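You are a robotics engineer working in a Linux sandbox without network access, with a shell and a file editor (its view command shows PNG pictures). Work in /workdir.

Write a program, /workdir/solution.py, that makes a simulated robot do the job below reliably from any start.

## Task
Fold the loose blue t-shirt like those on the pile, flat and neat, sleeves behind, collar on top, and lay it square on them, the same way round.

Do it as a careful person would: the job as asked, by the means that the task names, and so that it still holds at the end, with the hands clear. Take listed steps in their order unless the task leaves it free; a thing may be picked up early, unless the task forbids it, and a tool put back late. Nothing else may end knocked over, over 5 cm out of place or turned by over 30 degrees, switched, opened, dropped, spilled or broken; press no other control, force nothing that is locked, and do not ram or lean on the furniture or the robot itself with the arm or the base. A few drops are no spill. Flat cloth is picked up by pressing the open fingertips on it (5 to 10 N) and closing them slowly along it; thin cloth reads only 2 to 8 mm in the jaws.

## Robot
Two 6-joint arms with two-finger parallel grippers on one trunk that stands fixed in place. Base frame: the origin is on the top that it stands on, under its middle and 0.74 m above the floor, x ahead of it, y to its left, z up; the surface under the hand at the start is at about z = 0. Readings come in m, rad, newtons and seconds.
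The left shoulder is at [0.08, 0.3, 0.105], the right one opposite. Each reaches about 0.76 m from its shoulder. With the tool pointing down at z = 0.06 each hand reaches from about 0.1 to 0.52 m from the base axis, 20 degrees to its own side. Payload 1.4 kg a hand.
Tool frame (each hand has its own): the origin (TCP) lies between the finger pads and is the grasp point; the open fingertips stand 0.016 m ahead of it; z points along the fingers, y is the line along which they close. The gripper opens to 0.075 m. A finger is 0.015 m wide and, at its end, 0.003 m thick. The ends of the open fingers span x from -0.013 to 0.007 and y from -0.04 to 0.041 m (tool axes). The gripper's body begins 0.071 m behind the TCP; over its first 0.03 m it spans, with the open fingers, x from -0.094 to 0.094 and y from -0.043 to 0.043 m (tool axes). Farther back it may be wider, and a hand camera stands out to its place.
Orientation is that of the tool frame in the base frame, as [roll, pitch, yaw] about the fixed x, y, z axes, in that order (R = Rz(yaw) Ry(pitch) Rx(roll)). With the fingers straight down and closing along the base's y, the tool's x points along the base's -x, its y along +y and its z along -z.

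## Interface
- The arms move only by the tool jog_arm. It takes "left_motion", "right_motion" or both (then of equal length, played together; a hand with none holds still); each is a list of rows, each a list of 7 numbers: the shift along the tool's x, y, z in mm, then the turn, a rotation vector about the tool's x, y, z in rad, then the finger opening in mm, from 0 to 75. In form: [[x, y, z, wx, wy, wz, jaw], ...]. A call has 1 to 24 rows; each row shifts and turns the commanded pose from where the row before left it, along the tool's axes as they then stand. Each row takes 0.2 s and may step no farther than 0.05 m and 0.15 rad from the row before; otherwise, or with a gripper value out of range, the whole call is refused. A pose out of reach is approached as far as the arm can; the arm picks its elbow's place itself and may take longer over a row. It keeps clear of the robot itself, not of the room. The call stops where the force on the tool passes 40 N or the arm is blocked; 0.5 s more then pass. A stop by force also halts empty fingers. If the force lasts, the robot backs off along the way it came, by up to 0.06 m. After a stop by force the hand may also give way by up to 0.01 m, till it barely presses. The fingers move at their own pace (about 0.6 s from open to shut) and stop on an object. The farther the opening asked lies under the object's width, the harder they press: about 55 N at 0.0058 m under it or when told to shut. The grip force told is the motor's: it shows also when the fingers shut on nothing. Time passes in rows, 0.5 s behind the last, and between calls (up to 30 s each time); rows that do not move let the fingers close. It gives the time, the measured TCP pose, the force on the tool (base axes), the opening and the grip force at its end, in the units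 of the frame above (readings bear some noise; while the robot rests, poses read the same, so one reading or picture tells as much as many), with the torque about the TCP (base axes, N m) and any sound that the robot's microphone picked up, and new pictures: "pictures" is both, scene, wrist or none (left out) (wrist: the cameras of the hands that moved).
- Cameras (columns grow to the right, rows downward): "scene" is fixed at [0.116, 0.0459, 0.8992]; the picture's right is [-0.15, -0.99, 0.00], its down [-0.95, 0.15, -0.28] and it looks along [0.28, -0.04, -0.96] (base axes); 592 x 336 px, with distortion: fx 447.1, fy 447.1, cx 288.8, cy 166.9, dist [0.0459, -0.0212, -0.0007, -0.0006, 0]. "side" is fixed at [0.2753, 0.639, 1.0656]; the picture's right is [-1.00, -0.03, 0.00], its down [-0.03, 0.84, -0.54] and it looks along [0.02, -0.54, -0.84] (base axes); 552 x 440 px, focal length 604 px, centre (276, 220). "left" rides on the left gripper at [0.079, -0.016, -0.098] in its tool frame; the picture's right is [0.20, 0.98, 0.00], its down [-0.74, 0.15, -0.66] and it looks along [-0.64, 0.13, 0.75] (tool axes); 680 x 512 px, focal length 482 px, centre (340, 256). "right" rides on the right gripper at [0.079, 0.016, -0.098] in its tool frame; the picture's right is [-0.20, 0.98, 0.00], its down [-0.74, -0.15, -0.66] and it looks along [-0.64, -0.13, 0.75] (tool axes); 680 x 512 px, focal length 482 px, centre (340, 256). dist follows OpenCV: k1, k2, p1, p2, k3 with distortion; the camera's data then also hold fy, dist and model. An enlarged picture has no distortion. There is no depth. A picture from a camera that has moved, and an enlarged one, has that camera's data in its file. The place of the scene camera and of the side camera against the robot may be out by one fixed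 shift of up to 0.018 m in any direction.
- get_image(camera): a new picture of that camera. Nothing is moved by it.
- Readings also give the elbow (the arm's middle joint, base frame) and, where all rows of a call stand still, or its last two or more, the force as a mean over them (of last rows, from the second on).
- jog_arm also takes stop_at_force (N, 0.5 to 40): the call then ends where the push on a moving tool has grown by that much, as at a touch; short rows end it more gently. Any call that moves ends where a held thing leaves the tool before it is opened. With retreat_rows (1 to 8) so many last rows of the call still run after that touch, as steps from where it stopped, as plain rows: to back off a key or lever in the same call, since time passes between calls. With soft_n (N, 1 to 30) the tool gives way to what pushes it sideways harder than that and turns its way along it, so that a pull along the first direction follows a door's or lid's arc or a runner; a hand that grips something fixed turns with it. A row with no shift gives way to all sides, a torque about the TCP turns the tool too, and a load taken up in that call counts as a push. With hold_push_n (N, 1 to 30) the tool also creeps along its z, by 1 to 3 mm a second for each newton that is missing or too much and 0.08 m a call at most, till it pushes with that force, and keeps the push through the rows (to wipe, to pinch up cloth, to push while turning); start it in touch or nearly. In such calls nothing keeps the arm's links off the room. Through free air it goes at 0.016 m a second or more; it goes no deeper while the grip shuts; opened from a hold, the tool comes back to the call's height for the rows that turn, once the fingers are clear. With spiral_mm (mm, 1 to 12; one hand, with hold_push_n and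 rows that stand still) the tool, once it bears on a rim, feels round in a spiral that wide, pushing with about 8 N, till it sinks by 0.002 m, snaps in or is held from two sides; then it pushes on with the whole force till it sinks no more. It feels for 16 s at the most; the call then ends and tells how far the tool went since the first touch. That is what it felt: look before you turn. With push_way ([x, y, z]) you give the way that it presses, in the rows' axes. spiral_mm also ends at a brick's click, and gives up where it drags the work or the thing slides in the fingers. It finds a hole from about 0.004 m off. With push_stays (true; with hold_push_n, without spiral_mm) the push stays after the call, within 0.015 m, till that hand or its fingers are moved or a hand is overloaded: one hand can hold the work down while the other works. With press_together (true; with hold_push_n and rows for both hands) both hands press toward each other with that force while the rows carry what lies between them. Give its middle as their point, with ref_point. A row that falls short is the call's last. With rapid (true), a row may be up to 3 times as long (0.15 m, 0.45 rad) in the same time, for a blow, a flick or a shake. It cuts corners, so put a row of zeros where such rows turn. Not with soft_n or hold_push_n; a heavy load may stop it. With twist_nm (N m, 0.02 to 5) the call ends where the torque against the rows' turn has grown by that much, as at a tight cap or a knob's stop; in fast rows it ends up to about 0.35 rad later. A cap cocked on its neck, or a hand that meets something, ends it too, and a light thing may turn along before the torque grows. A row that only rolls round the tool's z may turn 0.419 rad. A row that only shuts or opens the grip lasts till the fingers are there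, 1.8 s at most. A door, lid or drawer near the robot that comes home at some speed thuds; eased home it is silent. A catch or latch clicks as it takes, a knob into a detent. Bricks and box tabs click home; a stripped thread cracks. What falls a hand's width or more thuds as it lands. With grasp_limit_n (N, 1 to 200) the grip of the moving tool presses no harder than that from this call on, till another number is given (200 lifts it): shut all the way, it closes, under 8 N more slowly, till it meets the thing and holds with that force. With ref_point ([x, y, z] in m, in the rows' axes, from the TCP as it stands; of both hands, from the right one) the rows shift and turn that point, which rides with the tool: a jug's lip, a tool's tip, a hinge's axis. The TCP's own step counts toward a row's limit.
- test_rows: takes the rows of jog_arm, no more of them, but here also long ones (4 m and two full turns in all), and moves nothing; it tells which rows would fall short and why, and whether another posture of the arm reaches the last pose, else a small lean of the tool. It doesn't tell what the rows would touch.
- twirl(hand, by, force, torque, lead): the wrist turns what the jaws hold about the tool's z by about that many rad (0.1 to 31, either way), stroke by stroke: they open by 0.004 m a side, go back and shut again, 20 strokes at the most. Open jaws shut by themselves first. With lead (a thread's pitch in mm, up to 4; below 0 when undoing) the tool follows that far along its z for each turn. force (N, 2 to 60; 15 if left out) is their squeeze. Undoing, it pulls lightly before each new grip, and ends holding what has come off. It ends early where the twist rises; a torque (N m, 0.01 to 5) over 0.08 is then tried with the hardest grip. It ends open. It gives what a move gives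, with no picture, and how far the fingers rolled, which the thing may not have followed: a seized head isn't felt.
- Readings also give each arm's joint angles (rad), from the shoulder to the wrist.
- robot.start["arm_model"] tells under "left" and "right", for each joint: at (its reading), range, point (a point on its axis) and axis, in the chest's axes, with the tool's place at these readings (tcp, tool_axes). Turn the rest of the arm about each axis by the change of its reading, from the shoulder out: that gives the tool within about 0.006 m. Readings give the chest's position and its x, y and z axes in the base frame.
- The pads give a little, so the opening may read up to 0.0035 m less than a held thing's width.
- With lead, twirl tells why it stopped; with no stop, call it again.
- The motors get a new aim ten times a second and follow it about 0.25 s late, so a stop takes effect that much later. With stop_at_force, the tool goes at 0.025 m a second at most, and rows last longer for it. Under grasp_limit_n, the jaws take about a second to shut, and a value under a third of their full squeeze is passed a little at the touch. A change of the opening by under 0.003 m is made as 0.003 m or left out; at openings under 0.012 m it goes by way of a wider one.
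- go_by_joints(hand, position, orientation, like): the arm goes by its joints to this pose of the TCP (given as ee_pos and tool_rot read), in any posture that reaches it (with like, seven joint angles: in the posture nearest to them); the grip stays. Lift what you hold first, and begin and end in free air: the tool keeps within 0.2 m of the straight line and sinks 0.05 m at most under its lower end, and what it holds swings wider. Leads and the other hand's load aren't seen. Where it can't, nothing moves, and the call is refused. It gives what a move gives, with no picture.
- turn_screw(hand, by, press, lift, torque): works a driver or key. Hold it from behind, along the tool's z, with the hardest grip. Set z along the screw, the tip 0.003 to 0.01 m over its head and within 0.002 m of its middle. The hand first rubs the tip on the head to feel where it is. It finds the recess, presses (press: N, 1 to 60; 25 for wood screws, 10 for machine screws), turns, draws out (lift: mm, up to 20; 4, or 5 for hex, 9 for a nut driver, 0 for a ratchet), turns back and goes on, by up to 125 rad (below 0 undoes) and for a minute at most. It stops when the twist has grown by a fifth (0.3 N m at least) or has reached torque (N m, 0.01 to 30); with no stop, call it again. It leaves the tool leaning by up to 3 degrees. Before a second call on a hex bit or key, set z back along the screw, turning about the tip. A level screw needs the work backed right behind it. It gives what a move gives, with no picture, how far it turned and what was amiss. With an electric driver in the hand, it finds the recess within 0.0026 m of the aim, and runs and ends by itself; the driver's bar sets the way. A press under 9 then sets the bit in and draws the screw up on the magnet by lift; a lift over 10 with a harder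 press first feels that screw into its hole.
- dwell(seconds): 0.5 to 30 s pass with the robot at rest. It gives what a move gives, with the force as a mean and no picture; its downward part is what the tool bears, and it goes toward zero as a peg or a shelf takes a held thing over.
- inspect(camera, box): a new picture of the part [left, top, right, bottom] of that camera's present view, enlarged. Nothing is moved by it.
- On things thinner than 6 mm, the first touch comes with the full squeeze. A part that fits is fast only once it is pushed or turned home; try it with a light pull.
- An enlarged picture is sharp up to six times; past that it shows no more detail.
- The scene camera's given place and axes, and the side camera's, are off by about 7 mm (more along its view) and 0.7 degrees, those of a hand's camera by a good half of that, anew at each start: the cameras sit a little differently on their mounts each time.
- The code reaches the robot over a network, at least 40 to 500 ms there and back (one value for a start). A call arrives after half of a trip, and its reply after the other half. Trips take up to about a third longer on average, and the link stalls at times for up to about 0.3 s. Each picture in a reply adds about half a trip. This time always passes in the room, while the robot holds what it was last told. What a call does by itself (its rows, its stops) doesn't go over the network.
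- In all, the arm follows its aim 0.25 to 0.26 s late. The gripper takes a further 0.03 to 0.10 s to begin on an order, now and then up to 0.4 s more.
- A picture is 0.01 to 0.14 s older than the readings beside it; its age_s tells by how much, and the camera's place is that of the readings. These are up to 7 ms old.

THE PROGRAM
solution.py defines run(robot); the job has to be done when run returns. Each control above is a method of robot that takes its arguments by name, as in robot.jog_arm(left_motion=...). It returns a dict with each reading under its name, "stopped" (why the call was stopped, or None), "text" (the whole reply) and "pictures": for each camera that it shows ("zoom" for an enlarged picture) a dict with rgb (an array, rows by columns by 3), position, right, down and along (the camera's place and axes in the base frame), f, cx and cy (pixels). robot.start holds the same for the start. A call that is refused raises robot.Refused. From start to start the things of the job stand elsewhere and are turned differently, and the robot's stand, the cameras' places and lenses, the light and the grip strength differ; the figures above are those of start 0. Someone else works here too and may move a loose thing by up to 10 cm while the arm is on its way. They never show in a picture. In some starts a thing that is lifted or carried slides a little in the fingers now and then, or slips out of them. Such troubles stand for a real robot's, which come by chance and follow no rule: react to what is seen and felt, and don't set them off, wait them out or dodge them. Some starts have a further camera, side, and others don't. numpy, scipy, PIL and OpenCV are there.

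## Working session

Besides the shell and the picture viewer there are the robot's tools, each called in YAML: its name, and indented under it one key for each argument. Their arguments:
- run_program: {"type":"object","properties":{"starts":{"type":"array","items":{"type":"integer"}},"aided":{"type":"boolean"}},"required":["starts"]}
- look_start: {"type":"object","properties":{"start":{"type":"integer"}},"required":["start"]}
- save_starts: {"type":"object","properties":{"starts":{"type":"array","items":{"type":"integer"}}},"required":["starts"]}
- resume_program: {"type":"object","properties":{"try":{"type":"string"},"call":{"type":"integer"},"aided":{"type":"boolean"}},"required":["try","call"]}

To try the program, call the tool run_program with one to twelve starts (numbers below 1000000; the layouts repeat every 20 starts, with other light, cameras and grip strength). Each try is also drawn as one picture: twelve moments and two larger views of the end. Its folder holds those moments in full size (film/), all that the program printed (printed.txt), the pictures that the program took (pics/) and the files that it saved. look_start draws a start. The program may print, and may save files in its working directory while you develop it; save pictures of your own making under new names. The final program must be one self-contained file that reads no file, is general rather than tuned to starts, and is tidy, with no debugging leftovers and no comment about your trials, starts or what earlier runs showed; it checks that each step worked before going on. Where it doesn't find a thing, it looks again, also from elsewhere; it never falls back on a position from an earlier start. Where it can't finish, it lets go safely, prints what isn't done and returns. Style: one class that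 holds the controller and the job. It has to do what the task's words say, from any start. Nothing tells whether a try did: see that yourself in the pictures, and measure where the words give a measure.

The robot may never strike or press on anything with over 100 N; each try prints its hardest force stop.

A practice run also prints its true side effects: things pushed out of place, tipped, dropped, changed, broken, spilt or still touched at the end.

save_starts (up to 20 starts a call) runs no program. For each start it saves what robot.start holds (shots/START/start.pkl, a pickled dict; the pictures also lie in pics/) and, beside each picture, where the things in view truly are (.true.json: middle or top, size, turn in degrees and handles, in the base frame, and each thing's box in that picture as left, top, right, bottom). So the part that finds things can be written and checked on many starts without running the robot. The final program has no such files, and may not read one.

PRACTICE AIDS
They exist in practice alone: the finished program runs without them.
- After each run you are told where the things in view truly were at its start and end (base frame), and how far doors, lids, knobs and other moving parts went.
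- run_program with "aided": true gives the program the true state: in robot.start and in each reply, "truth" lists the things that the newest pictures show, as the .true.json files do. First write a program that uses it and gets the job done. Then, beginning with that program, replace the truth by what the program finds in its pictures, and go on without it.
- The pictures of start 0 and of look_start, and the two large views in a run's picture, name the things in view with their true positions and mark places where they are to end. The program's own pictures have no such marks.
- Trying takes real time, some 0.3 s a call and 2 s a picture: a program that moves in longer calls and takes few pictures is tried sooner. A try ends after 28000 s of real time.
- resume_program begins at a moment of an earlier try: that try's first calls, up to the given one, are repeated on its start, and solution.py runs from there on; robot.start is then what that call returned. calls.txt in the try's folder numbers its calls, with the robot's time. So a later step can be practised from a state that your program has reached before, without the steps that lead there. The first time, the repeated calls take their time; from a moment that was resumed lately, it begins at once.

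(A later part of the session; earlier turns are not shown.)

```bash
cd /workdir; cat dev/p2.py | sed -n 1,300p
```

```text
    def overview(self, views, z):
        return np.clip(sum(self.evidence(view, z) for view in views), -1, 1)

    def look_down(self, spot):
        """Pictures from the left hand's camera straight above the spot, with the fingers shut and open."""
        top = heading(self.radial('left', spot) - 0.7)
        R = np.array([np.cross(top, UP), -top, -UP]).T @ self.mount[1].T
        p = np.array([spot[0], spot[1], 0.38]) - 0.03 * top - R @ self.mount[0]
        views = []
        for jaw in (0, 75):
            self.go({'left': (p, R, jaw)})
            views.append(self.snap('left'))
        return views

    def match_shirt(self, views, near):
        """The frame in which the shirt's present outline fits the pictures, the edges in that frame, and a score."""
        yaws = np.arange(-np.pi, np.pi, 0.1) if near is None else near[2] + np.linspace(-0.4, 0.4, 9)
        middle, score = best_match(self.overview(views, 0.003), *outline_pattern(self.cut - [0.25, 0]), yaws, step=3)
        rough, gap = shifted(middle, -0.25), outline_gap(self.cut)
        points = np.concatenate([on_plane(self.corrected(view), cloth_edge(view), 0.003)[0] for view in views])
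        close = points[np.abs(gap(into(rough, points))) < 0.03]
        frame = least_squares(lambda x: np.r_[gap(into(x, close)), 0.1 * (x - rough)], rough,
                              loss='cauchy', f_scale=0.005, x_scale=0.01).x
        if self.cut is STRIP:
            frame = centred(frame, into(frame, points), 0.09, 0.39)
        return frame, into(frame, points), score

    def find_shirt(self, near=None):
        """The shirt's frame and the cloth's edges in it. Where the scene camera fails, the hand's camera helps."""
        self.park(*HANDS)
        views, lookouts = [], list(LOOKOUTS)
        while True:
            scene = self.snap('scene')
            frame, edge, score = self.match_shirt([scene, *views], near)
            if score > 0.55:
                self.bare = (self.evidence(scene, 0.003) < -0.5) & grown(map_mask(out_of(frame, self.cut)), 35)
                return frame, edge
            if not lookouts:
                raise RuntimeError('no shirt lies spread out on the table')
            views += self.look_down(lookouts.pop())
            self.park('left')

    def undisturbed(self):
        """Whether the table round the shirt is still as bare as when the shirt was last found."""
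        return shrunk(self.bare & (self.evidence(self.snap('scene'), 0.003) > 0.5), 5).sum() < 15

    def find_hem(self, near):
        """The frame of the strip's lower half, from the middle of its hem."""
        view = self.snap('scene')
        edge = into(near, on_plane(self.corrected(view), cloth_edge(view), 0.005)[0])
        hem = edge[(np.abs(edge[:, 0]) < 0.05) & (np.abs(edge[:, 1]) < 0.06), 0]
        u = np.median(hem) if len(hem) > 10 else 0.0
        return centred(shifted(near, u), edge - [u, 0], 0.03, 0.17)

    def see_folded(self, near, z, beside):
        """A folded shirt near this frame, other than the one beside it: its frame, outline and print; or None."""
        for _ in range(3):
            views = self.look_down(near)
            evidence = self.overview(views, z)
            if beside is not None:
                evidence[map_mask(out_of(beside, box(FOLDED + 0.03)))] = 0
            outline = silhouette(evidence, near)
            if outline is None:
                return None
            frame, size = rectangle(outline, near[2])
            if agree(frame, near, 0.04, np.pi):
                break
            near = frame
        hull = cv2.convexHull(outline)[:, 0]
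        inside = shrunk(map_mask(hull), 13)
        face = self.overview(views, z + 0.01) * inside
        score = 1.0
        if self.motif:
            yaws = frame[2] + np.add.outer(np.arange(4) * np.pi / 2, np.linspace(-0.15, 0.15, 7)).ravel()
            turned, score = best_match(face, *self.motif, yaws)
            frame, size = rectangle(outline, turned[2])
        if score < 0.35 or np.abs(size - FOLDED).max() > 0.08:
            return None
        return frame, into(frame, hull), pattern((face - face[inside].mean()) * inside, frame)

    def find_folded(self, near, z, beside, name):
        for spot in (near, *LOOKOUTS):
            found = self.see_folded(spot, z, beside)
            if found:
                return found
        raise RuntimeError(name + ' is not to be seen')

    def find_bundle(self, near, pile):
        """The frame of the shirt that has been folded. Its outline is kept, and its print to tell directions by."""
        frame, self.outline, self.motif = self.find_folded(near, 0.012, pile, 'the folded shirt')
        return frame

    def find_pile(self, near, bundle):
        return self.find_folded(near, 0.03, bundle, 'the pile')[0]

    def see_laid(self, pile):
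        """The frame of the shirt on the pile, from its print and sides, and how far cloth juts out over the pile."""
        for aside in (0, -0.04, 0.04):
            views = self.look_down(shifted(pile, 0, aside))
            laid, score = best_match(self.overview(views, 0.062), *self.motif, pile[2] + np.arange(-0.5, 0.5, 0.015))
            outline = silhouette(self.overview(views, 0.052), pile)
            if outline is not None and score > 0.35:
                (u, v), outline = into(pile, laid), into(pile, outline)
                v = (v + outline[:, 1].min() + outline[:, 1].max()) / 3
                skew = wrapped(laid[2] - pile[2]) - PRINT_SKEW
                return shifted(pile, u, v, skew), (np.abs(outline) - FOLDED / 2).max()
        raise RuntimeError('the folded shirt is not to be seen on the pile')

    # Handling

    def go(self, goals):
        """Swings the hands to (position, rotation, jaw)."""
        if not any(self.play({hand: self.swing(hand, *goal) for hand, goal in goals.items()}) for _ in range(3)):
            raise RuntimeError('an arm cannot get where it is needed')

    def park(self, *hands):
        """Takes the hands out of the scene camera's view of the shirt."""
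        rest = {'left': (np.array([0.22, 0.47, 0.15]), tool(0.8, 0.2, 0.8), 75),
                'right': (np.array([0.3, -0.3, 0.13]), tool(0.0, 0.1, 0.0), 75)}
        goals = {hand: rest[hand] for hand in hands if np.linalg.norm(self.planned(hand)[0] - rest[hand][0]) > 0.005}
        if goals:
            self.go(goals)

    def tip(self, hand):
        """The spot on the table under the fingertips."""
        p, R = self.measured(hand)
        return (p + TIP * R[:, 2]) * [1, 1, 0]

    def holds(self, hand, least=0.0006):
        return self.last[hand + '_gripper_width'] > least

    def hover(self, spots, height=0.05):
        """Brings the fingertips over their spots; spots: hand -> (spot, rotation, jaw)."""
        self.go({hand: (self.touching(spot, R, jaw) + height * UP, R, jaw) for hand, (spot, R, jaw) in spots.items()})

    def press(self, spots, push):
        """Sets the hovering fingertips down on their spots and presses with that force."""
        paths = {}
        for hand, (spot, R, jaw) in spots.items():
            p = self.touching(spot, R, jaw)
            paths[hand] = (self.line(hand, (p + 0.026 * UP, R, jaw, FREE), step=0.015) +
                           [(p + z * UP, R, jaw, FREE) for z in np.linspace(0.02, 0, 6)] +
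                           [(p, R, jaw, -share * push * UP) for share in (0.5, 1, 1)])
        return self.play(paths)

    def rise(self, hands, height=0.07):
        poses = {hand: self.planned(hand) for hand in hands}
        self.play({hand: [(p, R, self.jaw[hand], FREE)] + self.line(hand, (p + height * UP, R, self.jaw[hand], FREE))
                   for hand, (p, R) in poses.items()})

    def rub(self, spots, push, friction=0.6):
        """Poses that press the fingertips along a list of (spot, rotation, jaw), against the friction."""
        path = []
        for (before, _, _), (spot, R, jaw) in zip(spots, spots[1:]):
            way = (spot - before) / max(np.linalg.norm(spot - before), 0.004)
            path.append((self.touching(spot, R, jaw), R, jaw, push * (friction * way - UP)))
        return path

    def pinch(self, grips, push, height=0.045, check=None):
        """Pinches up edges of cloth; grips: hand -> (spot of the inner finger, way to the outer one, rotation, jaw).

        The inner finger stays on its spot while the outer one sweeps the edge toward it. What the friction has held
        the hand back by is measured and made up for before the outer finger meets the edge. A check, if given, has
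        to pass just before the hands go down. Gives the hands that have a firm hold.
        """
        lead = {hand: np.zeros(3) for hand in grips}

        def spot(hand, width):
            inner, outward = grips[hand][:2]
            return inner + outward * width / 2000 + lead[hand]

        def sweep(hand, widths):
            _, outward, R, _ = grips[hand]
            return [(self.touching(spot(hand, width), R, width), R, width, -push * (UP + 0.9 * outward * (width > 0)))
                    for width in widths]

        spots = {hand: (spot(hand, jaw), R, jaw) for hand, (_, _, R, jaw) in grips.items()}
        self.hover(spots, height)
        if not ((check is None or check()) and self.press(spots, push) and
                self.play({hand: sweep(hand, jaw - np.array([0, 6, 12, 12])) for hand, (_, _, jaw) in spots.items()})):
            return []
        for hand in grips:
            lead[hand] = np.clip((spot(hand, self.jaw[hand]) - self.tip(hand)) * [0.8, 0.8, 0], -0.012, 0.012)
        self.play({hand: sweep(hand, [*np.linspace(self.jaw[hand], 0, 8), 0, 0]) for hand in grips})
        return [hand for hand in grips if self.holds(hand, 0.0013) and not self.holds(hand, 0.02)]

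    def carry(self, paths):
        """Moves pinched cloth along the paths till their end or till it slips; gives the index of the pose reached."""
        first, route = next(iter(paths.items()))
        reached = 0
        for _ in range(3):
            if self.play({hand: path[reached:] for hand, path in paths.items()}):
                return len(route) - 1
            here = self.measured(first)[0]
            reached = int(np.argmin([np.linalg.norm(pose[0] - here) for pose in route]))
            if not all(map(self.holds, paths)):
                break
        return reached

    def let_go(self, ways, wipe=0.02, jaw=30, lift=0.07):
        """Opens the jaws and wipes the pinched edge out along the way given for each hand."""
        paths = {}
        for hand, way in ways.items():
            p, R = self.planned(hand)
            paths[hand] = [(p, R, max(width, self.jaw[hand]), FREE) for width in (14, jaw, jaw)] + self.line(
                hand, (p + wipe * way + 0.006 * UP, R, jaw, FREE), (p + (wipe + 0.005) * way + lift * UP, R, jaw, FREE),
                step=0.02, start=(p, R, jaw, FREE))
        if not self.play(paths):
            self.rise(ways, lift)

    def shove(self, frames, push):
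        """Slides and turns folded cloth through these frames under the left hand's open fingertips."""
        slack = np.clip(0.5 * (frames[-1][2] - frames[0][2]), -0.18, 0.18)
        frames = [frame + [0, 0, slack * t] for frame, t in zip(frames, np.linspace(0, 1, len(frames)))]
        yaw = np.mean([self.radial('left', frame) - frame[2] for frame in frames])
        lean = np.clip(3 * (max(self.reach('left', frame) for frame in frames) - 0.42), 0, 0.5)
        spots = [(place(frame, 0, 0, 0.006), tool(frame[2] + yaw, lean, frame[2] + yaw), 75) for frame in frames]
        self.hover({'left': spots[0]})
        if self.press({'left': spots[0]}, push):
            self.play({'left': self.rub(spots + spots[-1:], push)})
        self.rise(['left'])

    # Laying the shirt out

    def work_place(self, shirt, edge):
        """The frame nearest to the best one in which the shirt lies clear of the other cloth that is in view."""
        others = out_of(shirt, edge[outline_gap(SHIRT)(edge) > 0.035])
        gap = outline_gap(self.cut)
        frames = np.linspace(WORK, WORK + ASIDE, 14)
        return next((frame for frame in frames if np.sum(gap(into(frame, others)) < 0.05) < 10), frames[-1])

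    def slide_shirt(self, start, goal):
        """Slides the shirt over the table under both hands, each placed so that it draws more cloth than it pushes."""
        holds, spots = {}, {}
        for hand, side in SIDE.items():
            v = side * min(0.135, (side * self.cut[:, 1]).max() - 0.04)
            shift = place(goal, 0.23, v) - place(start, 0.23, v)
            ahead = shift @ heading(start[2]) / max(np.linalg.norm(shift), 0.001)
            holds[hand] = (max(0.22 + 0.12 * ahead, 0.0 if self.cut is SHIRT else 0.2), v)
            spot = place(start, *holds[hand], 0.002)
            spots[hand] = (spot, tool(start[2], 0.3 * (spot[0] > 0.45), start[2]), 40)

        def slid(hand, t):
            (u, v), (_, R, jaw) = holds[hand], spots[hand]
            frame, taut = start + (goal - start) * t, 0.002 * SIDE[hand] * min(1, 3 * t)
            return place(frame, u, v + taut, 0.002), turn((frame[2] - start[2]) * UP) @ R, jaw

        way = max(np.linalg.norm(place(goal, *hold) - place(start, *hold)) for hold in holds.values())
        steps = np.linspace(0, 1, int(way / 0.015) + 3)
        self.hover(spots)
        if self.undisturbed() and self.press(spots, 4):
            self.play({hand: self.rub([slid(hand, t) for t in steps], 4) for hand in HANDS})
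        self.rise(HANDS)

    def put_right(self, slack, shirt=None):
        """Slides the shirt to where both hands reach all of it, and gives its frame.

        The flat shirt is first brought in line and then drawn toward the robot, which pulls out any pleat.
        """
        for slides in range(6):
            shirt, edge = self.find_shirt(shirt)
            if abs(shirt[2]) > 1.2:
                raise RuntimeError('the shirt does not lie with its hem toward the robot')
            goal = self.work_place(shirt, edge)
            if agree(shirt, goal, slack + 0.003 * slides, 3 * slack + 0.015 * slides):
                return shirt
            if self.cut is SHIRT and max(abs(into(goal, shirt)[1]) / 0.025, abs(shirt[2] - goal[2]) / 0.09) > 1:
                goal = shifted(goal, 0.04)
            self.slide_shirt(shirt, goal)
        raise RuntimeError('the shirt cannot be slid before the robot')

    def calibrate(self, shirt):
        """Finds the errors of arms and cameras from the flat shirt's outline; says whether the pictures agree."""
        views = [self.snap('scene')]
        for hand, side in SIDE.items():
            for u, v, yaw, lean, toward in ((0.12, 0.12, -0.9, 0.1, -0.9), (0.38, 0.18, -2.1, 0.2, -0.8),
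                                            (0.33, 0.2, -1.57, 0.2, -1.2)):
                self.go({hand: (place(shirt, u, side * v, 0.125), tool(side * yaw, lean, side * toward), 75)})
                views.append(self.snap(hand))
            self.park(hand)
        before = dict(self.errors)
        if self.undisturbed() and np.mean(self.fit_cameras(views, shirt)) > 0.75:
            return True
        self.errors = before
        return False

    def lay_out(self, shirt):
        """Brings the flat shirt before the robot and calibrates on it; gives its frame."""
        for hand in HANDS:
            self.anchor(hand)
        if not any(self.calibrate(self.put_right(0.022, shirt)) for _ in range(3)):
            raise RuntimeError('the cameras do not agree on the shirt')
        return self.put_right(0.018)

    # Folding

    def lay_flap(self, hand, shirt, rim, splay, skew):
        """Takes the cloth at this point of its rim and lays it over the fold line; skew draws it toward the collar."""
        side = SIDE[hand]
```

```bash
cd /workdir; cat dev/p2.py | sed -n 300,600p; cat dev/ev.py; cat dev/last.py
```

```text
        side = SIDE[hand]
        ahead, across = heading(shirt[2]), side * heading(shirt[2] + np.pi / 2)
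        outward = heading(shirt[2] + side * (np.pi / 2 + splay))

        def rotation(t):
            yaw = shirt[2] + side * splay * (1 - t)
            return tool(yaw, 0.18 * (1 - t), yaw - side * np.pi / 2)

        spot = place(shirt, rim[0], side * rim[1], -0.001) - 0.025 * outward
        if not self.pinch({hand: (spot, outward, rotation(0), 46)}, 2.5, check=self.undisturbed):
            self.let_go({hand: outward}, wipe=0.005)
            return
        start = self.tip(hand)
        mirrored = 2 * FOLD_LINE + BEND - rim[1] + (spot - start) @ outward
        end = place(shirt, rim[0] + skew, side * mirrored, 0.018 if side > 0 else 0.024)
        path = []
        for angle in np.linspace(0, np.pi, 17):
            t = (1 - np.cos(angle)) / 2
            tip = start + (end - start) * t + (0.045 * UP - 0.03 * ahead) * np.sin(angle)
            path.append(holding(tip, rotation(t)))
        self.carry({hand: path})
        self.let_go({hand: -across})

    def fold_side(self, hand, shirt, folded):
        """Lays a sleeve, with its side of the body, over the back, until nothing is left outside the fold line."""
        side, flat = SIDE[hand], self.cut
        cuff = SHIRT[3] + 0.75 * (SHIRT[4] - SHIRT[3])
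        flap = sleeve = (cuff, 0.55, 0.035)
        for _ in range(5):
            self.lay_flap(hand, shirt, *flap)
            self.cut = folded
            shirt, edge = self.find_shirt(shirt)
            edge = edge[outline_gap(flat)(edge) < 0.015] * [1, side]
            outside = edge[edge[:, 1] > FOLD_LINE + 0.04]
            if len(outside) < 15:
                return shirt
            if np.linalg.norm(outside - cuff, axis=1).min() < 0.015:
                self.cut = flat
                shirt, flap = self.find_shirt(shirt)[0], sleeve
            else:
                flap = (np.median(outside[outside[:, 1] > outside[:, 1].max() - 0.01], axis=0), 0.0, 0.0)
        raise RuntimeError(f'the {hand} sleeve does not stay folded in')

    def fold_sides(self, shirt):
        """Folds the shirt to a strip and gives its frame."""
        shirt = self.fold_side('left', shirt, ONE_SLEEVE)
        return self.fold_side('right', self.put_right(0.028, shirt), STRIP)

    @staticmethod
    def shoulder_tool(hand, strip, forward, splay):
        """A hand that leans in from its side, so that both have room at the narrow strip, and forward."""
        inward = strip[2] - SIDE[hand] * np.pi / 2
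        return turn(-forward * heading(strip[2] + np.pi / 2)) @ tool(inward + SIDE[hand] * splay, 0.48, inward)

    def take_shoulders(self, strip, edge):
        """Pinches up the far corners of the strip; says whether both hands hold."""
        corners, ways = {}, {}
        for (hand, side), flank in zip(SIDE.items(), flanks(edge, 0.395)):
            v = flank - side * 0.006
            top = edge[(np.abs(edge[:, 0] - 0.43) < 0.025) & (np.abs(edge[:, 1] - v + side * 0.004) < 0.005), 0]
            corners[hand] = place(strip, min(np.median(top), 0.438) if len(top) else 0.43, v, -0.001)
            ways[hand] = heading(strip[2] + side * SPLAY)
        empty = list(HANDS)
        for depth, push, check in ((0.044, 3, self.undisturbed), (0.05, 4, None)):
            held = self.pinch({hand: (corners[hand] - depth * ways[hand], ways[hand],
                                      self.shoulder_tool(hand, strip, -0.05, SPLAY), 1000 * depth + 20)
                               for hand in empty}, push, check=check)
            empty = [hand for hand in empty if hand not in held]
            if not empty:
                return True
            self.let_go({hand: ways[hand] for hand in empty}, wipe=0.005, lift=0.04)
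            if len(empty) == 2:
                return False
        self.let_go({hand: heading(strip[2]) for hand in HANDS if hand not in empty}, wipe=0.01, lift=0.05)
        return False

    def lay_over(self, strip, middle):
        """Draws the held strip away from the robot and lays its shoulders on the hem. Gives the frame of the result.

        If a shoulder slips early, the strip is laid back, and it gives None.
        """
        pull, ahead = 0.11, heading(strip[2])
        start = {hand: self.tip(hand) for hand in HANDS}

        def pulled(hand, t):
            tip = start[hand] + pull * t * ahead + 0.025 * min(1, 4 * t) * UP
            return holding(tip, self.shoulder_tool(hand, strip, 0.45 * t, SPLAY))

        def arched(hand, angle):
            t = (1 - np.cos(angle)) / 2
            far = start[hand] + pull * ahead + 0.025 * UP
            near = place(lower, 0.42 - into(lower, far)[0], into(strip, far)[1] - middle + 0.002, 0.038)
            forward = 0.45 - 0.4 * t + 0.2 * np.sin(angle)
            R = self.shoulder_tool(hand, strip + (lower - strip) * t, forward, SPLAY * (1 - t))
            return holding(far + (near - far) * t + 0.11 * np.sin(angle) * UP, R)

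        self.carry({hand: [pulled(hand, t) for t in np.linspace(0, 1, 10)] for hand in HANDS})
        if all(map(self.holds, HANDS)):
            lower = self.find_hem(shifted(strip, pull))
            paths = {hand: [arched(hand, angle) for angle in np.linspace(0, np.pi, 21)] for hand in HANDS}
            reached = self.carry(paths)
            if reached > 15:
                self.let_go({hand: -heading(lower[2]) for hand in HANDS}, wipe=0.015, lift=0.06)
                return shifted(lower, 0.095, 0, np.pi)
            self.play({hand: path[reached::-1] for hand, path in paths.items()})
        self.let_go({hand: ahead for hand in HANDS}, wipe=0.005, lift=0.05)
        return None

    def fold_half(self, strip):
        """Folds the strip in two, collar on top, and gives the frame of the result."""
        home = strip
        for _ in range(6):
            strip, edge = self.find_shirt(strip)
            if not agree(strip, home, 0.04, 0.15):
                self.shove([shifted(frame, 0.07) for frame in np.linspace(strip, home, 12)], 3.5)
            elif self.take_shoulders(strip, edge):
                bundle = self.lay_over(strip, flanks(edge, 0.395).mean())
                if bundle is not None:
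                    self.park('right')
                    return self.find_bundle(bundle, None)
        raise RuntimeError('the shoulders cannot be laid on the hem')

    # Stacking

    @staticmethod
    def route(start, goal):
        """Frames from start to goal that swing out round the pile."""
        middle = np.array([goal[0], 0.7 * start[1] + 0.3 * goal[1], (start[2] + goal[2]) / 2])
        steps = int(max(np.linalg.norm((goal - start)[:2]) / 0.015, abs(goal[2] - start[2]) / 0.1)) + 3
        return [(1 - t) ** 2 * start + 2 * t * (1 - t) * middle + t ** 2 * goal for t in np.linspace(0, 1, steps)]

    @staticmethod
    def waiting_place(pile):
        """The frame beside the pile from which the folded shirt, drawn by its left side, trails onto the pile."""
        options = []
        for swivel in np.arange(-0.6, 1.2, 0.03):
            frame = last = swivelled(shifted(pile, *TRAIL), PIVOT, -swivel)
            while apart(out_of(frame, box(FOLDED)), out_of(pile, box(FOLDED))) < 0.04:
                frame = shifted(frame, *(-0.05 * GRIP))
            swept = np.r_[out_of(frame, box(FOLDED)), out_of(last, box(FOLDED))].astype(np.float32)
            cramped = max(0, swept[:, 0].max() - 0.64) + max(0, -apart(cv2.convexHull(swept)[:, 0], LEFT_FOOT))
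            options.append((abs(swivel) + 30 * cramped, frame))
        return min(options, key=lambda option: option[0])[1]

    def drag(self, bundle, pile, attempt):
        """Pinches all layers of the folded shirt at its left side and draws it onto the pile; says if it got there."""
        forward = GRIP / np.linalg.norm(GRIP)
        bearing = np.arctan2(forward[1], forward[0])
        outward = heading(bundle[2] + bearing)
        rim = CELL + 0.001 * sum(encloses(self.outline, r * forward) for r in np.arange(0.001, 0.15, 0.001))
        depth = min(0.041 + 0.0045 * attempt, 0.05)
        held = (rim - depth) * forward
        R = tool(bundle[2] + bearing - np.pi / 2, 0.18, bundle[2] + bearing + np.pi)
        if not (self.pinch({'left': (place(bundle, *held, -0.001), outward, R, 1000 * depth + 25)}, 3, 0.07) and
                self.holds('left', 0.0047 - 0.001 * attempt)):
            self.let_go({'left': outward}, wipe=0.012, jaw=40)
            return False
        goal = shifted(pile, *TRAIL)
        swivel = wrapped(goal[2] - bundle[2])
        frames = [swivelled(goal, PIVOT, -angle) for angle in swivel * np.linspace(1, 0, int(abs(swivel) / 0.08) + 2)]
        frames = [*np.linspace(bundle, np.r_[frames[0][:2], bundle[2]], 18, endpoint=False), *frames]
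        spots = np.array([place(frame, *held) for frame in frames])
        way = np.r_[0, np.cumsum(np.linalg.norm(np.diff(spots, axis=0), axis=1))]
        lifts = np.interp(way, [0, 0.03, 0.07, way[-1] - 0.08, way[-1]], [0, 0.06, 0.13, 0.13, PILE_TOP + 0.02])
        path = []
        for frame, spot, z in zip(frames, spots, lifts):
            tilt = turn([-0.1, 0, 0]) @ turn([0, 0.2 * min(1, z / 0.06), 0])
            path.append(holding(spot + z * UP, turn((frame[2] + bearing - np.pi / 2) * UP) @ tilt @ DOWN))
        self.carry({'left': path[:1] + self.line('left', *path[1:], step=0.02, start=path[0])})
        short = np.linalg.norm(self.tip('left') - spots[-1])
        self.let_go({'left': heading(pile[2] + bearing)}, wipe=0.012, jaw=40, lift=0.09)
        return short < 0.11

    def bring_to_pile(self, bundle):
        """Turns the folded shirt the pile's way round, shoves it beside it and draws it on; gives the pile's frame."""
        pile, fresh, drags = self.find_pile(LOOKOUTS[0], bundle), True, 0
        for moves in range(12):
            goal = self.waiting_place(pile)
            # Clockwise, the fingertip next to the collar draws the cloth away from it and leaves it smooth.
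            angle = wrapped(goal[2] - bundle[2] + 1) - 1
            goal[2] = bundle[2] + max(angle, -3.2)
            if abs(angle) > 0.9:
                goal[:2] = place(WORK, 0.24, 0.0)[:2]
            if not agree(bundle, goal, 0.014 + 0.002 * moves, 0.06 + 0.01 * moves):
                self.shove(self.route(bundle, goal), np.clip(2.5 + moves, 3.5, 7))
                bundle, fresh = self.find_bundle(goal, pile), False
            elif not fresh:
                pile, fresh = self.find_pile(pile, bundle), True
            elif self.drag(bundle, pile, drags):
                return pile
            else:
                bundle, drags = self.find_bundle(bundle, pile), drags + 1
        raise RuntimeError('the folded shirt does not follow the hand')

    def best_tug(self, laid, size, goal):
        """The point of the rim, its outward way, the pull on it and the turn that best bring the corners to their goal.

        Cloth only follows a pull that leads outward. Gives None if no pull within reach would help.
        """
        corners = box(size)
        wanted = (into(laid, out_of(goal, corners)) - corners).ravel()
        rims = [((u, side * size[1] / 2), (0, side)) for side in (1, -1) for u in (-0.07, -0.035, 0, 0.035, 0.06)]
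        rims += [((-size[0] / 2, v), (-1, 0)) for v in np.linspace(-0.06, 0.06, 5)]
        rims += [((size[0] / 2 - 0.018, v), (1, 0)) for v in (-0.075, 0.075)]
        options = []
        for rim, outward in np.array(rims):
            held = rim - 0.03 * outward
            spin = held[::-1] * [-1, 1] / (held @ held + 0.0056)
            motion = np.concatenate([np.eye(2) + np.outer((corner - held)[::-1] * [-1, 1], spin) for corner in corners])
            ways = np.array([outward + 0.8 * outward[::-1], outward - 0.8 * outward[::-1]]).T
            fit = lsq_linear(motion @ ways, wanted, bounds=(0, 0.05))
            pull = ways @ fit.x
            if self.reach('left', out_of(laid, held)) > 0.185 and fit.cost < 0.3 * wanted @ wanted:
                options.append((fit.cost + 0.3 * (pull @ outward[::-1]) ** 2, (rim, outward, pull, spin @ pull)))
        return min(options, key=lambda option: option[0])[1] if options else None

    def tug(self, laid, rim, outward, pull, spin):
        """Pinches the rim of the shirt on the pile and draws it toward its goal."""
        bearing = laid[2] + np.arctan2(outward[1], outward[0])
        spot = place(laid, *(rim - 0.034 * outward), PILE_TOP - 0.001)
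        R = tool(self.handy_yaw('left', spot, bearing + np.pi / 2), 0.14, bearing + np.pi)
        if self.pinch({'left': (spot, heading(bearing), R, 48)}, 2.5):
            start, R = self.tip('left') + PILE_TOP * UP, self.planned('left')[1]
            way = place(laid, *(pull + 0.012 * outward)) - place(laid, 0, 0)
            arc = ((0, 0), (0.1, 0.012), (0.3, 0.022), (0.55, 0.025), (0.8, 0.024), (1, 0.02), (1, 0.02))
            self.carry({'left': [holding(start + t * way + z * UP, turn(t * spin * UP) @ R) for t, z in arc]})
        self.let_go({'left': heading(bearing)}, wipe=0.012, jaw=40, lift=0.07)

    def pat_flat(self, frame):
        """Presses the shirt on the pile flat with the fingertips, row by row from its fold to its collar."""
        limits = FOLDED / 2 - 0.02
        points = [(-limits[0], v) for v in np.linspace(-1, 1, 5) * limits[1]]
        points += [(u, v) for u in np.linspace(-0.052, 0.068, 4) for v in (limits[1], 0, -limits[1])]
        for point in np.array(points):
            # The hand stands sideways, which keeps its camera off the arm.
            yaw = self.radial('left', out_of(frame, point)) + 1.4
            room = limits - 0.02 * np.abs(heading(yaw + np.pi / 2 - frame[2])[:2])
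            spot = place(frame, *np.clip(point, -room, room), PILE_TOP + 0.008)
            if self.reach('left', spot) > 0.13:
                spots = {'left': (spot, tool(yaw), 40)}
                self.hover(spots)
                self.press(spots, 5)
                self.rise(['left'], 0.05)

    def square_up(self, pile):
        """Tugs the shirt on the pile till its corners lie over those of the pile, pats it flat and looks it over."""
        goal, size = shifted(pile, 0.004, 0.002), np.ptp(self.outline, axis=0) + CELL
        laid, _ = self.see_laid(pile)
        for tugs in range(4):
            tug = self.best_tug(laid, size, goal)
            if misfit(laid, goal, size) < 0.013 + 0.002 * tugs or tug is None:
                break
            self.tug(laid, *tug)
            laid, _ = self.see_laid(pile)
        if misfit(laid, goal, size) < 2 * NEAT:
            self.pat_flat((laid + goal) / 2)
        laid, jut = self.see_laid(pile)
        if max(misfit(laid, goal, size), jut) > NEAT:
            raise RuntimeError('the edges of the shirt do not lie over those of the pile')
        if np.abs(size - FOLDED).max() > NEAT:
            raise RuntimeError('the folded shirt has not the size of those on the pile')

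    # The job

    def withdraw(self):
        """Lets go of whatever is held and takes the hands clear."""
        for hand in HANDS:
            self.anchor(hand)
            if self.planned(hand)[0][2] < 0.12 or self.jaw[hand] < 14:
                self.let_go({hand: np.zeros(3)}, lift=0.09)
        self.go({'left': (np.array([0.1, 0.56, 0.27]), tool(1.5, 0.4, 1.5), 75),
                 'right': (np.array([0.3, -0.3, 0.18]), tool(0.0), 75)})

    def run(self):
        """Takes the steps in turn; each is handed the frame that the one before it gave."""
        todo = [('laying the shirt out', self.lay_out), ('folding its sleeves in', self.fold_sides),
                ('folding it in two', self.fold_half), ('laying it on the pile', self.bring_to_pile),
                ('making it lie square and flat', self.square_up)]
        frame = None
        try:
            while todo:
                frame = todo[0][1](frame)
                todo.pop(0)
        except (RuntimeError, ValueError, self.robot.Refused) as reason:
            print(f"Not done: {', '.join(name for name, _ in todo)} ({reason}).")
        try:
            self.withdraw()
        except (RuntimeError, self.robot.Refused) as reason:
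            print(f'Not done: taking the hands clear ({reason}).')


def run(robot):
    ShirtFolder(robot).run()
"""usage: ev.py runs...: the true corners in the frame of the pile's top shirt as it lies at the end"""
import sys,re,ast,numpy as np
np.set_printoptions(precision=0,suppress=True,linewidth=200)
P=np.load('/workdir/dev/piles.npy')
for d in sys.argv[1:]:
    k=int(re.sub('.*start','',d))%20; L=open(d+'/log.txt').read().split('\n')
    for i,l in enumerate(L):
        if l.startswith('laid {'):
            t=ast.literal_eval(l[5:]); p=ast.literal_eval(L[i+1][6:]); x,y,a=P[k]
            if p: p=max(p,key=lambda x:x[0][2]); x,y,a=*p[0][:2],np.radians(p[1]+90)
            R=np.array([[np.cos(a),-np.sin(a)],[np.sin(a),np.cos(a)]]); f=lambda p:np.c_[(np.array(p)[:,:2]-[x,y])@R,np.array(p)[:,2]]*1000
            c=f(t['corners']); o=f(t['own_corners']); n=f([t['neck']])[0]
            u=np.sort(c[:,0]); v=np.sort(c[:,1]); top=c[c[:,0]>0].mean(0); low=c[c[:,0]<0].mean(0)
            print(re.sub('.*start','',d),'u %.0f..%.0f neck %.0f,%.0f hem %.0f %.0f'%(u[0],u[-1],*n[:2],o[0,0],o[1,0]),'v %.0f..%.0f'%(v[0],v[-1]),'mid %.0f %.0f'%((u[0]-3+n[0]+12)/2,(v[0]+v[-1])/2),'rot %.2f'%((top[1]-low[1])/(top[0]-low[0])),'top',t['top_z'],'low %.0f'%c[:,2].min(),'pile moved',(np.array([x,y])-P[k,:2])@R*1000,[l for l in L if l.startswith('variant')][0][8:])
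"""usage: [I=n] last.py out cols runs... : the pair of overhead pictures from the end (I pairs back), merged and laid flat round the true pile"""
import sys,glob,re,os; sys.path.insert(0,'/workdir/dev')
from base import *
P=np.load('/workdir/dev/piles.npy'); out,cols=sys.argv[1],int(sys.argv[2]); ims=[]
RES=float(os.environ.get('RES',0.0009)); Z=float(os.environ.get('Z',0.052))
for d in sys.argv[3:]:
    k=int(re.sub('.*start','',d))%20; fs=sorted(glob.glob(d+'/[0-9]*_look_down_left.png'),key=lambda f:int(os.path.basename(f).split('_')[0]))
    for j in [int(x) for x in os.environ.get('I','0').split(',')]:
        L=[]
        for f in fs[len(fs)-2-2*j:len(fs)-2*j]:
            c=loadcam(f); u,v=np.meshgrid(np.arange(0.16,-0.16,-RES),np.arange(0.145,-0.145,-RES),indexing='ij')
            x,y,a=P[k]; pts=np.stack([x+u*np.cos(a)-v*np.sin(a),y+u*np.sin(a)+v*np.cos(a),0*u+Z],-1)
            px=(project(c,pts.reshape(-1,3)).reshape(*u.shape,2)-0.5).astype(np.float32)
            L.append(cv2.remap(c['rgb'],px[...,0],px[...,1],cv2.INTER_LINEAR)[...,::-1].copy())
        g=L[1].astype(int); dark=(np.ptp(g,axis=2)<0.3*g.max(2)+6)&(g.max(2)<0.45*np.percentile(g.max(2),95))
        dark=cv2.dilate(cv2.erode(dark.astype(np.uint8),np.ones((5,5))),np.ones((13,13)))>0
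        im=np.where(dark[...,None],L[0],L[1]); im=(255*(im/255.)**0.7).astype(np.uint8)
        cv2.rectangle(im,(int((0.145-0.0945)/RES),int((0.16-0.1145)/RES)),(int((0.145+0.0945)/RES),int((0.16+0.1145)/RES)),(0,255,0),1)
        cv2.putText(im,re.sub('.*start','',d),(3,14),0,0.5,(0,0,200),2); ims.append(im)
while len(ims)%cols: ims.append(ims[0]*0)
cv2.imwrite(out,np.vstack([np.hstack(ims[i:i+cols]) for i in range(0,len(ims),cols)]))
```

```bash
cd /workdir; sed -i "s/,\[l for l in L if l.startswith('variant')\]\[0\]\[8:\])/)/" dev/ev.py; python3 dev/ev.py runs/033_*; python3 dev/last.py /tmp/a.png 4 runs/033_*; cat dev/obs.py; cat dev/e28.py; cat dev/lab2.py; ls runs/033_start239 runs/033_start239/film | head -80
```

```text
232 u -98..122 neck 104,46 hem 77 107 v -74..127 mid 7 26 rot 0.16 top 0.085 low 43 pile moved [0. 0.]
232 u -92..103 neck 107,15 hem 90 91 v -82..100 mid 12 9 rot 0.02 top 0.084 low 43 pile moved [0. 0.]
232 u 193..453 neck 364,-204 hem 309 427 v -420..-170 mid 283 -295 rot nan top 0.07 low 43 pile moved [-319.  305.]
233 u -101..101 neck 100,13 hem 80 84 v -93..93 mid 4 0 rot 0.05 top 0.081 low 53 pile moved [0. 0.]
233 u -104..100 neck 104,17 hem 80 84 v -91..102 mid 5 6 rot 0.06 top 0.073 low 50 pile moved [0. 0.]
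234 u -115..99 neck 100,-3 hem 70 58 v -93..95 mid -3 1 rot -0.01 top 0.086 low 50 pile moved [-1.  1.]
234 u -115..101 neck 105,-4 hem 67 57 v -95..95 mid -0 0 rot -0.01 top 0.073 low 49 pile moved [-1.  1.]
235 u -109..84 neck 93,11 hem 92 69 v -90..98 mid -4 4 rot -0.03 top 0.082 low 46 pile moved [0. 0.]
235 u -105..83 neck 97,15 hem 93 70 v -90..103 mid 0 6 rot -0.02 top 0.077 low 38 pile moved [0. 0.]
236 u -100..92 neck 96,3 hem 88 69 v -83..92 mid 2 5 rot -0.03 top 0.085 low 55 pile moved [-0.  1.]
236 u -106..95 neck 101,12 hem 86 66 v -79..102 mid 2 12 rot -0.00 top 0.072 low 50 pile moved [0. 1.]
237 u -107..98 neck 93,-8 hem 81 76 v -108..93 mid -3 -7 rot -0.08 top 0.087 low 45 pile moved [0. 0.]
237 u -107..102 neck 99,-7 hem 80 76 v -109..94 mid 0 -8 rot -0.06 top 0.074 low 45 pile moved [0. 0.]
238 u -102..106 neck 98,12 hem 69 78 v -93..102 mid 3 4 rot 0.11 top 0.086 low 49 pile moved [0. 0.]
238 u -111..109 neck 104,17 hem 68 78 v -93..110 mid 1 8 rot 0.13 top 0.07 low 43 pile moved [0. 0.]
239 u -101..96 neck 100,7 hem 94 76 v -96..91 mid 4 -3 rot -0.00 top 0.087 low 42 pile moved [0. 0.]
239 u 89..344 neck 299,-298 hem 274 316 v -483..-229 mid 198 -356 rot nan top 0.071 low 39 pile moved [-208.  355.]
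243 u -95..108 neck 105,4 hem 76 96 v -103..107 mid 10 2 rot 0.12 top 0.086 low 48 pile moved [-1.  3.]
243 u -109..97 neck 107,1 hem 83 85 v -95..105 mid 4 5 rot -0.02 top 0.08 low 49 pile moved [-1.  3.]
243 u -108..99 neck 108,3 hem 83 84 v -97..110 mid 5 6 rot -0.05 top 0.07 low 42 pile moved [-1.  3.]
246 u -96..104 neck 105,1 hem 89 84 v -92..87 mid 9 -2 rot 0.03 top 0.086 low 47 pile moved [-2.  4.]
246 u -97..104 neck 110,3 hem 89 83 v -100..94 mid 11 -3 rot 0.01 top 0.075 low 46 pile moved [-2.  4.]
249 u -103..85 neck 94,12 hem 81 76 v -103..102 mid -0 -0 rot 0.01 top 0.082 low 52 pile moved [0. 0.]
249 u -110..85 neck 96,13 hem 81 76 v -106..105 mid -3 -0 rot 0.02 top 0.07 low 47 pile moved [0. 0.]
251 u -108..97 neck 97,9 hem 64 74 v -91..92 mid -1 1 rot 0.04 top 0.085 low 50 pile moved [0. 0.]
251 u -111..96 neck 101,6 hem 64 74 v -93..94 mid -1 1 rot 0.02 top 0.072 low 43 pile moved [0. 0.]
import cv2,glob,numpy as np,sys
rows=[]
for d in sys.argv[2:]:
    fs=sorted(glob.glob(d+'/ob_*.png'))
    ims=[cv2.resize(cv2.imread(f),(920,440))[130:400,140:780] for f in fs]
    rows.append(np.vstack([(255*(i/255.)**0.6).astype(np.uint8) for i in ims]))
cv2.imwrite(sys.argv[1],np.hstack(rows))
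def trial(robot):
    b=Lab(robot); b.oblique=True
    b.run()


import builtins, time, os, sys, json, pickle
_log=open('log.txt','w')
def print(*a,**k):
    builtins.print(*a,**k,file=_log); _log.flush()
np.set_printoptions(precision=3,suppress=True,linewidth=200)
LAY={0.364:0,0.369:1,0.317:2,0.305:3,0.329:4,0.44:5,0.337:6,0.378:7,0.414:8,0.356:9,0.496:10,0.413:11,0.361:12,0.428:13,0.372:14,0.386:15,0.366:16,0.463:17,0.309:18,0.37:19}
class Lab(ShirtFolder):
    wrist=()
    oblique=False
    def __init__(s,robot):
        super().__init__(robot); s.t0=time.time(); s.n=0; s.truth=robot.start.get('truth')
        jog=robot.jog_arm
        class Rb:
            def __getattr__(_,k): return getattr(robot,k)
            def jog_arm(_,**k):
                r=jog(**k)
                if r['stopped'] or 'out of reach' in r['text']: print('STOP',r['stopped'],[(np.round(r[h+'_joint angles'],2),r[h+'_contact_force']) for h in HANDS if h+'_motion' in k],r['text'][-200:] if not r['stopped'] else '')
                return r
        s.robot=Rb()
    def side_view(s,pile,name):
        c=np.array([pile[0],pile[1],0.06])
        s.go({'left':(np.array([0.1,0.56,0.27]),tool(1.5,0.4,1.5),75)})
        a=np.arctan2(c[1]+0.25,c[0]-0.2); s.go({'right':(c*[1,1,0]-0.33*heading(a)+0.13*UP,tool(a,0.62,a),75)})
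        v=s.robot.get_image(camera='right')['pictures']['right']; uv=project(v,c[None])[0]
        r=s.robot.inspect(camera='right',box=[int(max(0,uv[0]-230)),int(max(0,uv[1]-110)),int(min(680,uv[0]+230)),int(min(512,uv[1]+110))]); cv2.imwrite('ob_%s.png'%name,r['pictures']['zoom']['rgb'][::-1,::-1,::-1])
        s.park('right')
    def match_shirt(s,*a):
        r=super().match_shirt(*a); print('shirt',r[0],round(r[2],2)); return r
    def undisturbed(s):
        r=super().undisturbed()
        if not r: print('strayed')
        return r
    def fit_cameras(s,*a):
        r=super().fit_cameras(*a); print('cal',np.array(r)); return r
    def see_folded(s,*a):
        r=super().see_folded(*a); print('folded',*((r[0],np.ptp(r[1],axis=0)+CELL) if r else ['none'])); return r
    def see_laid(s,pile):
        laid,jut=super().see_laid(pile); size=np.ptp(s.outline,axis=0)+CELL
        print('onpile',into(pile,laid),round(laid[2]-pile[2],2)); print('off',round(misfit(laid,shifted(pile,0.004,0.002),size),3),round(jut,3))
        if s.truth: s.tell('laid')
        return laid,jut
    def tug(s,*a): print('tug',*a[1:]); super().tug(*a)
    def fold_half(s,*a):
        s.zoom('sides'); r=super().fold_half(*a); s.zoom('half',P=(0.3,0,0),half=0.24); return r
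    def drag(s,*a):
        s.zoom('staged',P=(0.42,0.22,0),half=0.24); return super().drag(*a)
    def pat_flat(s,frame):
        if s.oblique: s.side_view(frame,'0')
        super().pat_flat(frame)
        if s.oblique: s.side_view(frame,'1')
    def chain(s):
        f=sys._getframe(2); o=[]
        while f and f.f_code.co_name not in('run','trial') and len(o)<3:
            if f.f_code.co_name!='<genexpr>': o.append(f.f_code.co_name)
            f=f.f_back
        return '.'.join(o[::-1])
    def play(s,paths,**kw):
        tag=s.chain()
        if any(tag.endswith(w) for w in s.wrist): kw['pictures']='wrist'
        ok=super().play(paths,**kw); r=s.last
        o='%s rt%.0f t%.1f %s'%(tag,time.time()-s.t0,r['time'],r['stopped'] or '')
        for h in paths:
            p,R=s.measured(h); c,C=paths[h][-1][:2]
            o+='\n    %s p%s err%s rot%s F%s w%.1f'%(h[0],np.round(p*1000).astype(int),np.round((p-c)*1000).astype(int),np.round(np.degrees(turn_vector(R@C.T))).astype(int),np.round(r[h+'_contact_force']).astype(int),r[h+'_gripper_width']*1000)
        ex=[l for l in r['text'].split('\n') if not l.startswith(('left_','right_','chest','time:','left joints','right joints','stopped','pictures','stops so'))]
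        print(o,*(['\n    >>',ex] if ex else []))
        for c,p in r.get('pictures',{}).items(): s.save(tag.split('.')[-1]+'_'+c,dict(p,name=c,q=s.joints(c)))
        return ok
    def save(s,name,p):
        f='%02d_%s'%(s.n,name); s.n+=1; p=s.corrected(p)
        cv2.imwrite(f+'.png',p['rgb'][...,::-1])
        json.dump({k:(v.tolist() if isinstance(v,np.ndarray) else v) for k,v in p.items() if k!='rgb'},open(f+'.json','w'))
    def snap(s,name):
        v=super().snap(name); s.save(s.chain().split('.')[-1]+'_'+name,v)
        return v
    def zoom(s,name,P=(0.33,0,0),half=0.3):
        c=s.robot.start['pictures']['scene']
        uv=project(c,np.array([P]))[0]; w=c['f']*half/np.linalg.norm(np.array(P)-c['position']); H,W=c['rgb'].shape[:2]
        box=[int(max(0,uv[0]-w)),int(max(0,uv[1]-w*.8)),int(min(W,uv[0]+w)),int(min(H,uv[1]+w*.8))]
        r=s.robot.inspect(camera='scene',box=box); s.save(name,dict(r['pictures']['zoom'],name='scene'))
        if r.get('truth'): s.truth=r['truth']; print(name,s.shirt())
    def tell(s,name):
        r=s.robot.get_image(camera='scene' if name=='dragging' else 'left')
        if name=='dragging': s.save(name,dict(r['pictures']['scene'],name='scene')); print('hand',s.tip('left'))
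        if r.get('truth'):
            s.truth=r['truth']; t=s.truth; t=t['things'] if isinstance(t,dict) else t
            print(name,s.shirt()); print('piles',[(x['centre'],x['yaw']) for x in t if 'yaw' in x])
    def checkpoint(s,name,**k):
        pickle.dump(dict(errors=s.errors,motif=s.motif,time=s.last['time'],**k),open(name+'.pkl','wb'))
    def shirt(s):
        t=s.truth; t=t['things'] if isinstance(t,dict) else t
        return ([x for x in t if x['name']=='blue t-shirt']+[None])[0]
    def true_frame(s):
        t=s.shirt(); oc=np.array(t['own_corners']); o=(oc[0]+oc[1])/2; a=np.array(t['neck'])-o
        return np.array([o[0],o[1],np.arctan2(a[1],a[0])])

def run(robot):
    try: trial(robot)
    except Exception:
        import traceback; print(traceback.format_exc()); builtins.print('EXC')
runs/033_start239:
00_find_shirt_scene.json
00_find_shirt_scene.png
01_undisturbed_scene.json
01_undisturbed_scene.png
02_find_shirt_scene.json
02_find_shirt_scene.png
03_undisturbed_scene.json
03_undisturbed_scene.png
04_find_shirt_scene.json
04_find_shirt_scene.png
05_undisturbed_scene.json
05_undisturbed_scene.png
06_find_shirt_scene.json
06_find_shirt_scene.png
07_undisturbed_scene.json
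07_undisturbed_scene.png
08_find_shirt_scene.json
08_find_shirt_scene.png
09_calibrate_scene.json
09_calibrate_scene.png
10_calibrate_left.json
10_calibrate_left.png
11_calibrate_left.json
11_calibrate_left.png
12_calibrate_left.json
12_calibrate_left.png
13_calibrate_right.json
13_calibrate_right.png
14_calibrate_right.json
14_calibrate_right.png
15_calibrate_right.json
15_calibrate_right.png
16_undisturbed_scene.json
16_undisturbed_scene.png
17_find_shirt_scene.json
17_find_shirt_scene.png
18_undisturbed_scene.json
18_undisturbed_scene.png
19_find_shirt_scene.json
19_find_shirt_scene.png
20_find_shirt_scene.json
20_find_shirt_scene.png
21_undisturbed_scene.json
21_undisturbed_scene.png
22_find_shirt_scene.json
22_find_shirt_scene.png
23_undisturbed_scene.json
23_undisturbed_scene.png
24_find_shirt_scene.json
24_find_shirt_scene.png
25_undisturbed_scene.json
25_undisturbed_scene.png
26_find_shirt_scene.json
26_find_shirt_scene.png
27_sides.json
27_sides.png
28_find_shirt_scene.json
28_find_shirt_scene.png
29_undisturbed_scene.json
29_undisturbed_scene.png
30_find_shirt_scene.json
30_find_shirt_scene.png
31_undisturbed_scene.json
31_undisturbed_scene.png
32_find_shirt_scene.json
32_find_shirt_scene.png
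33_find_shirt_scene.json
33_find_shirt_scene.png
34_undisturbed_scene.json
34_undisturbed_scene.png
35_find_hem_scene.json
35_find_hem_scene.png
36_look_down_left.json
36_look_down_left.png
37_look_down_left.json
37_look_down_left.png
38_half.json
38_half.png
39_look_down_left.json/workdir/dev/ev.py:13: RuntimeWarning: Mean of empty slice.
  u=np.sort(c[:,0]); v=np.sort(c[:,1]); top=c[c[:,0]>0].mean(0); low=c[c[:,0]<0].mean(0)
numpy/_core/_methods.py:136: RuntimeWarning: invalid value encountered in divide
  ret = um.true_divide(
```

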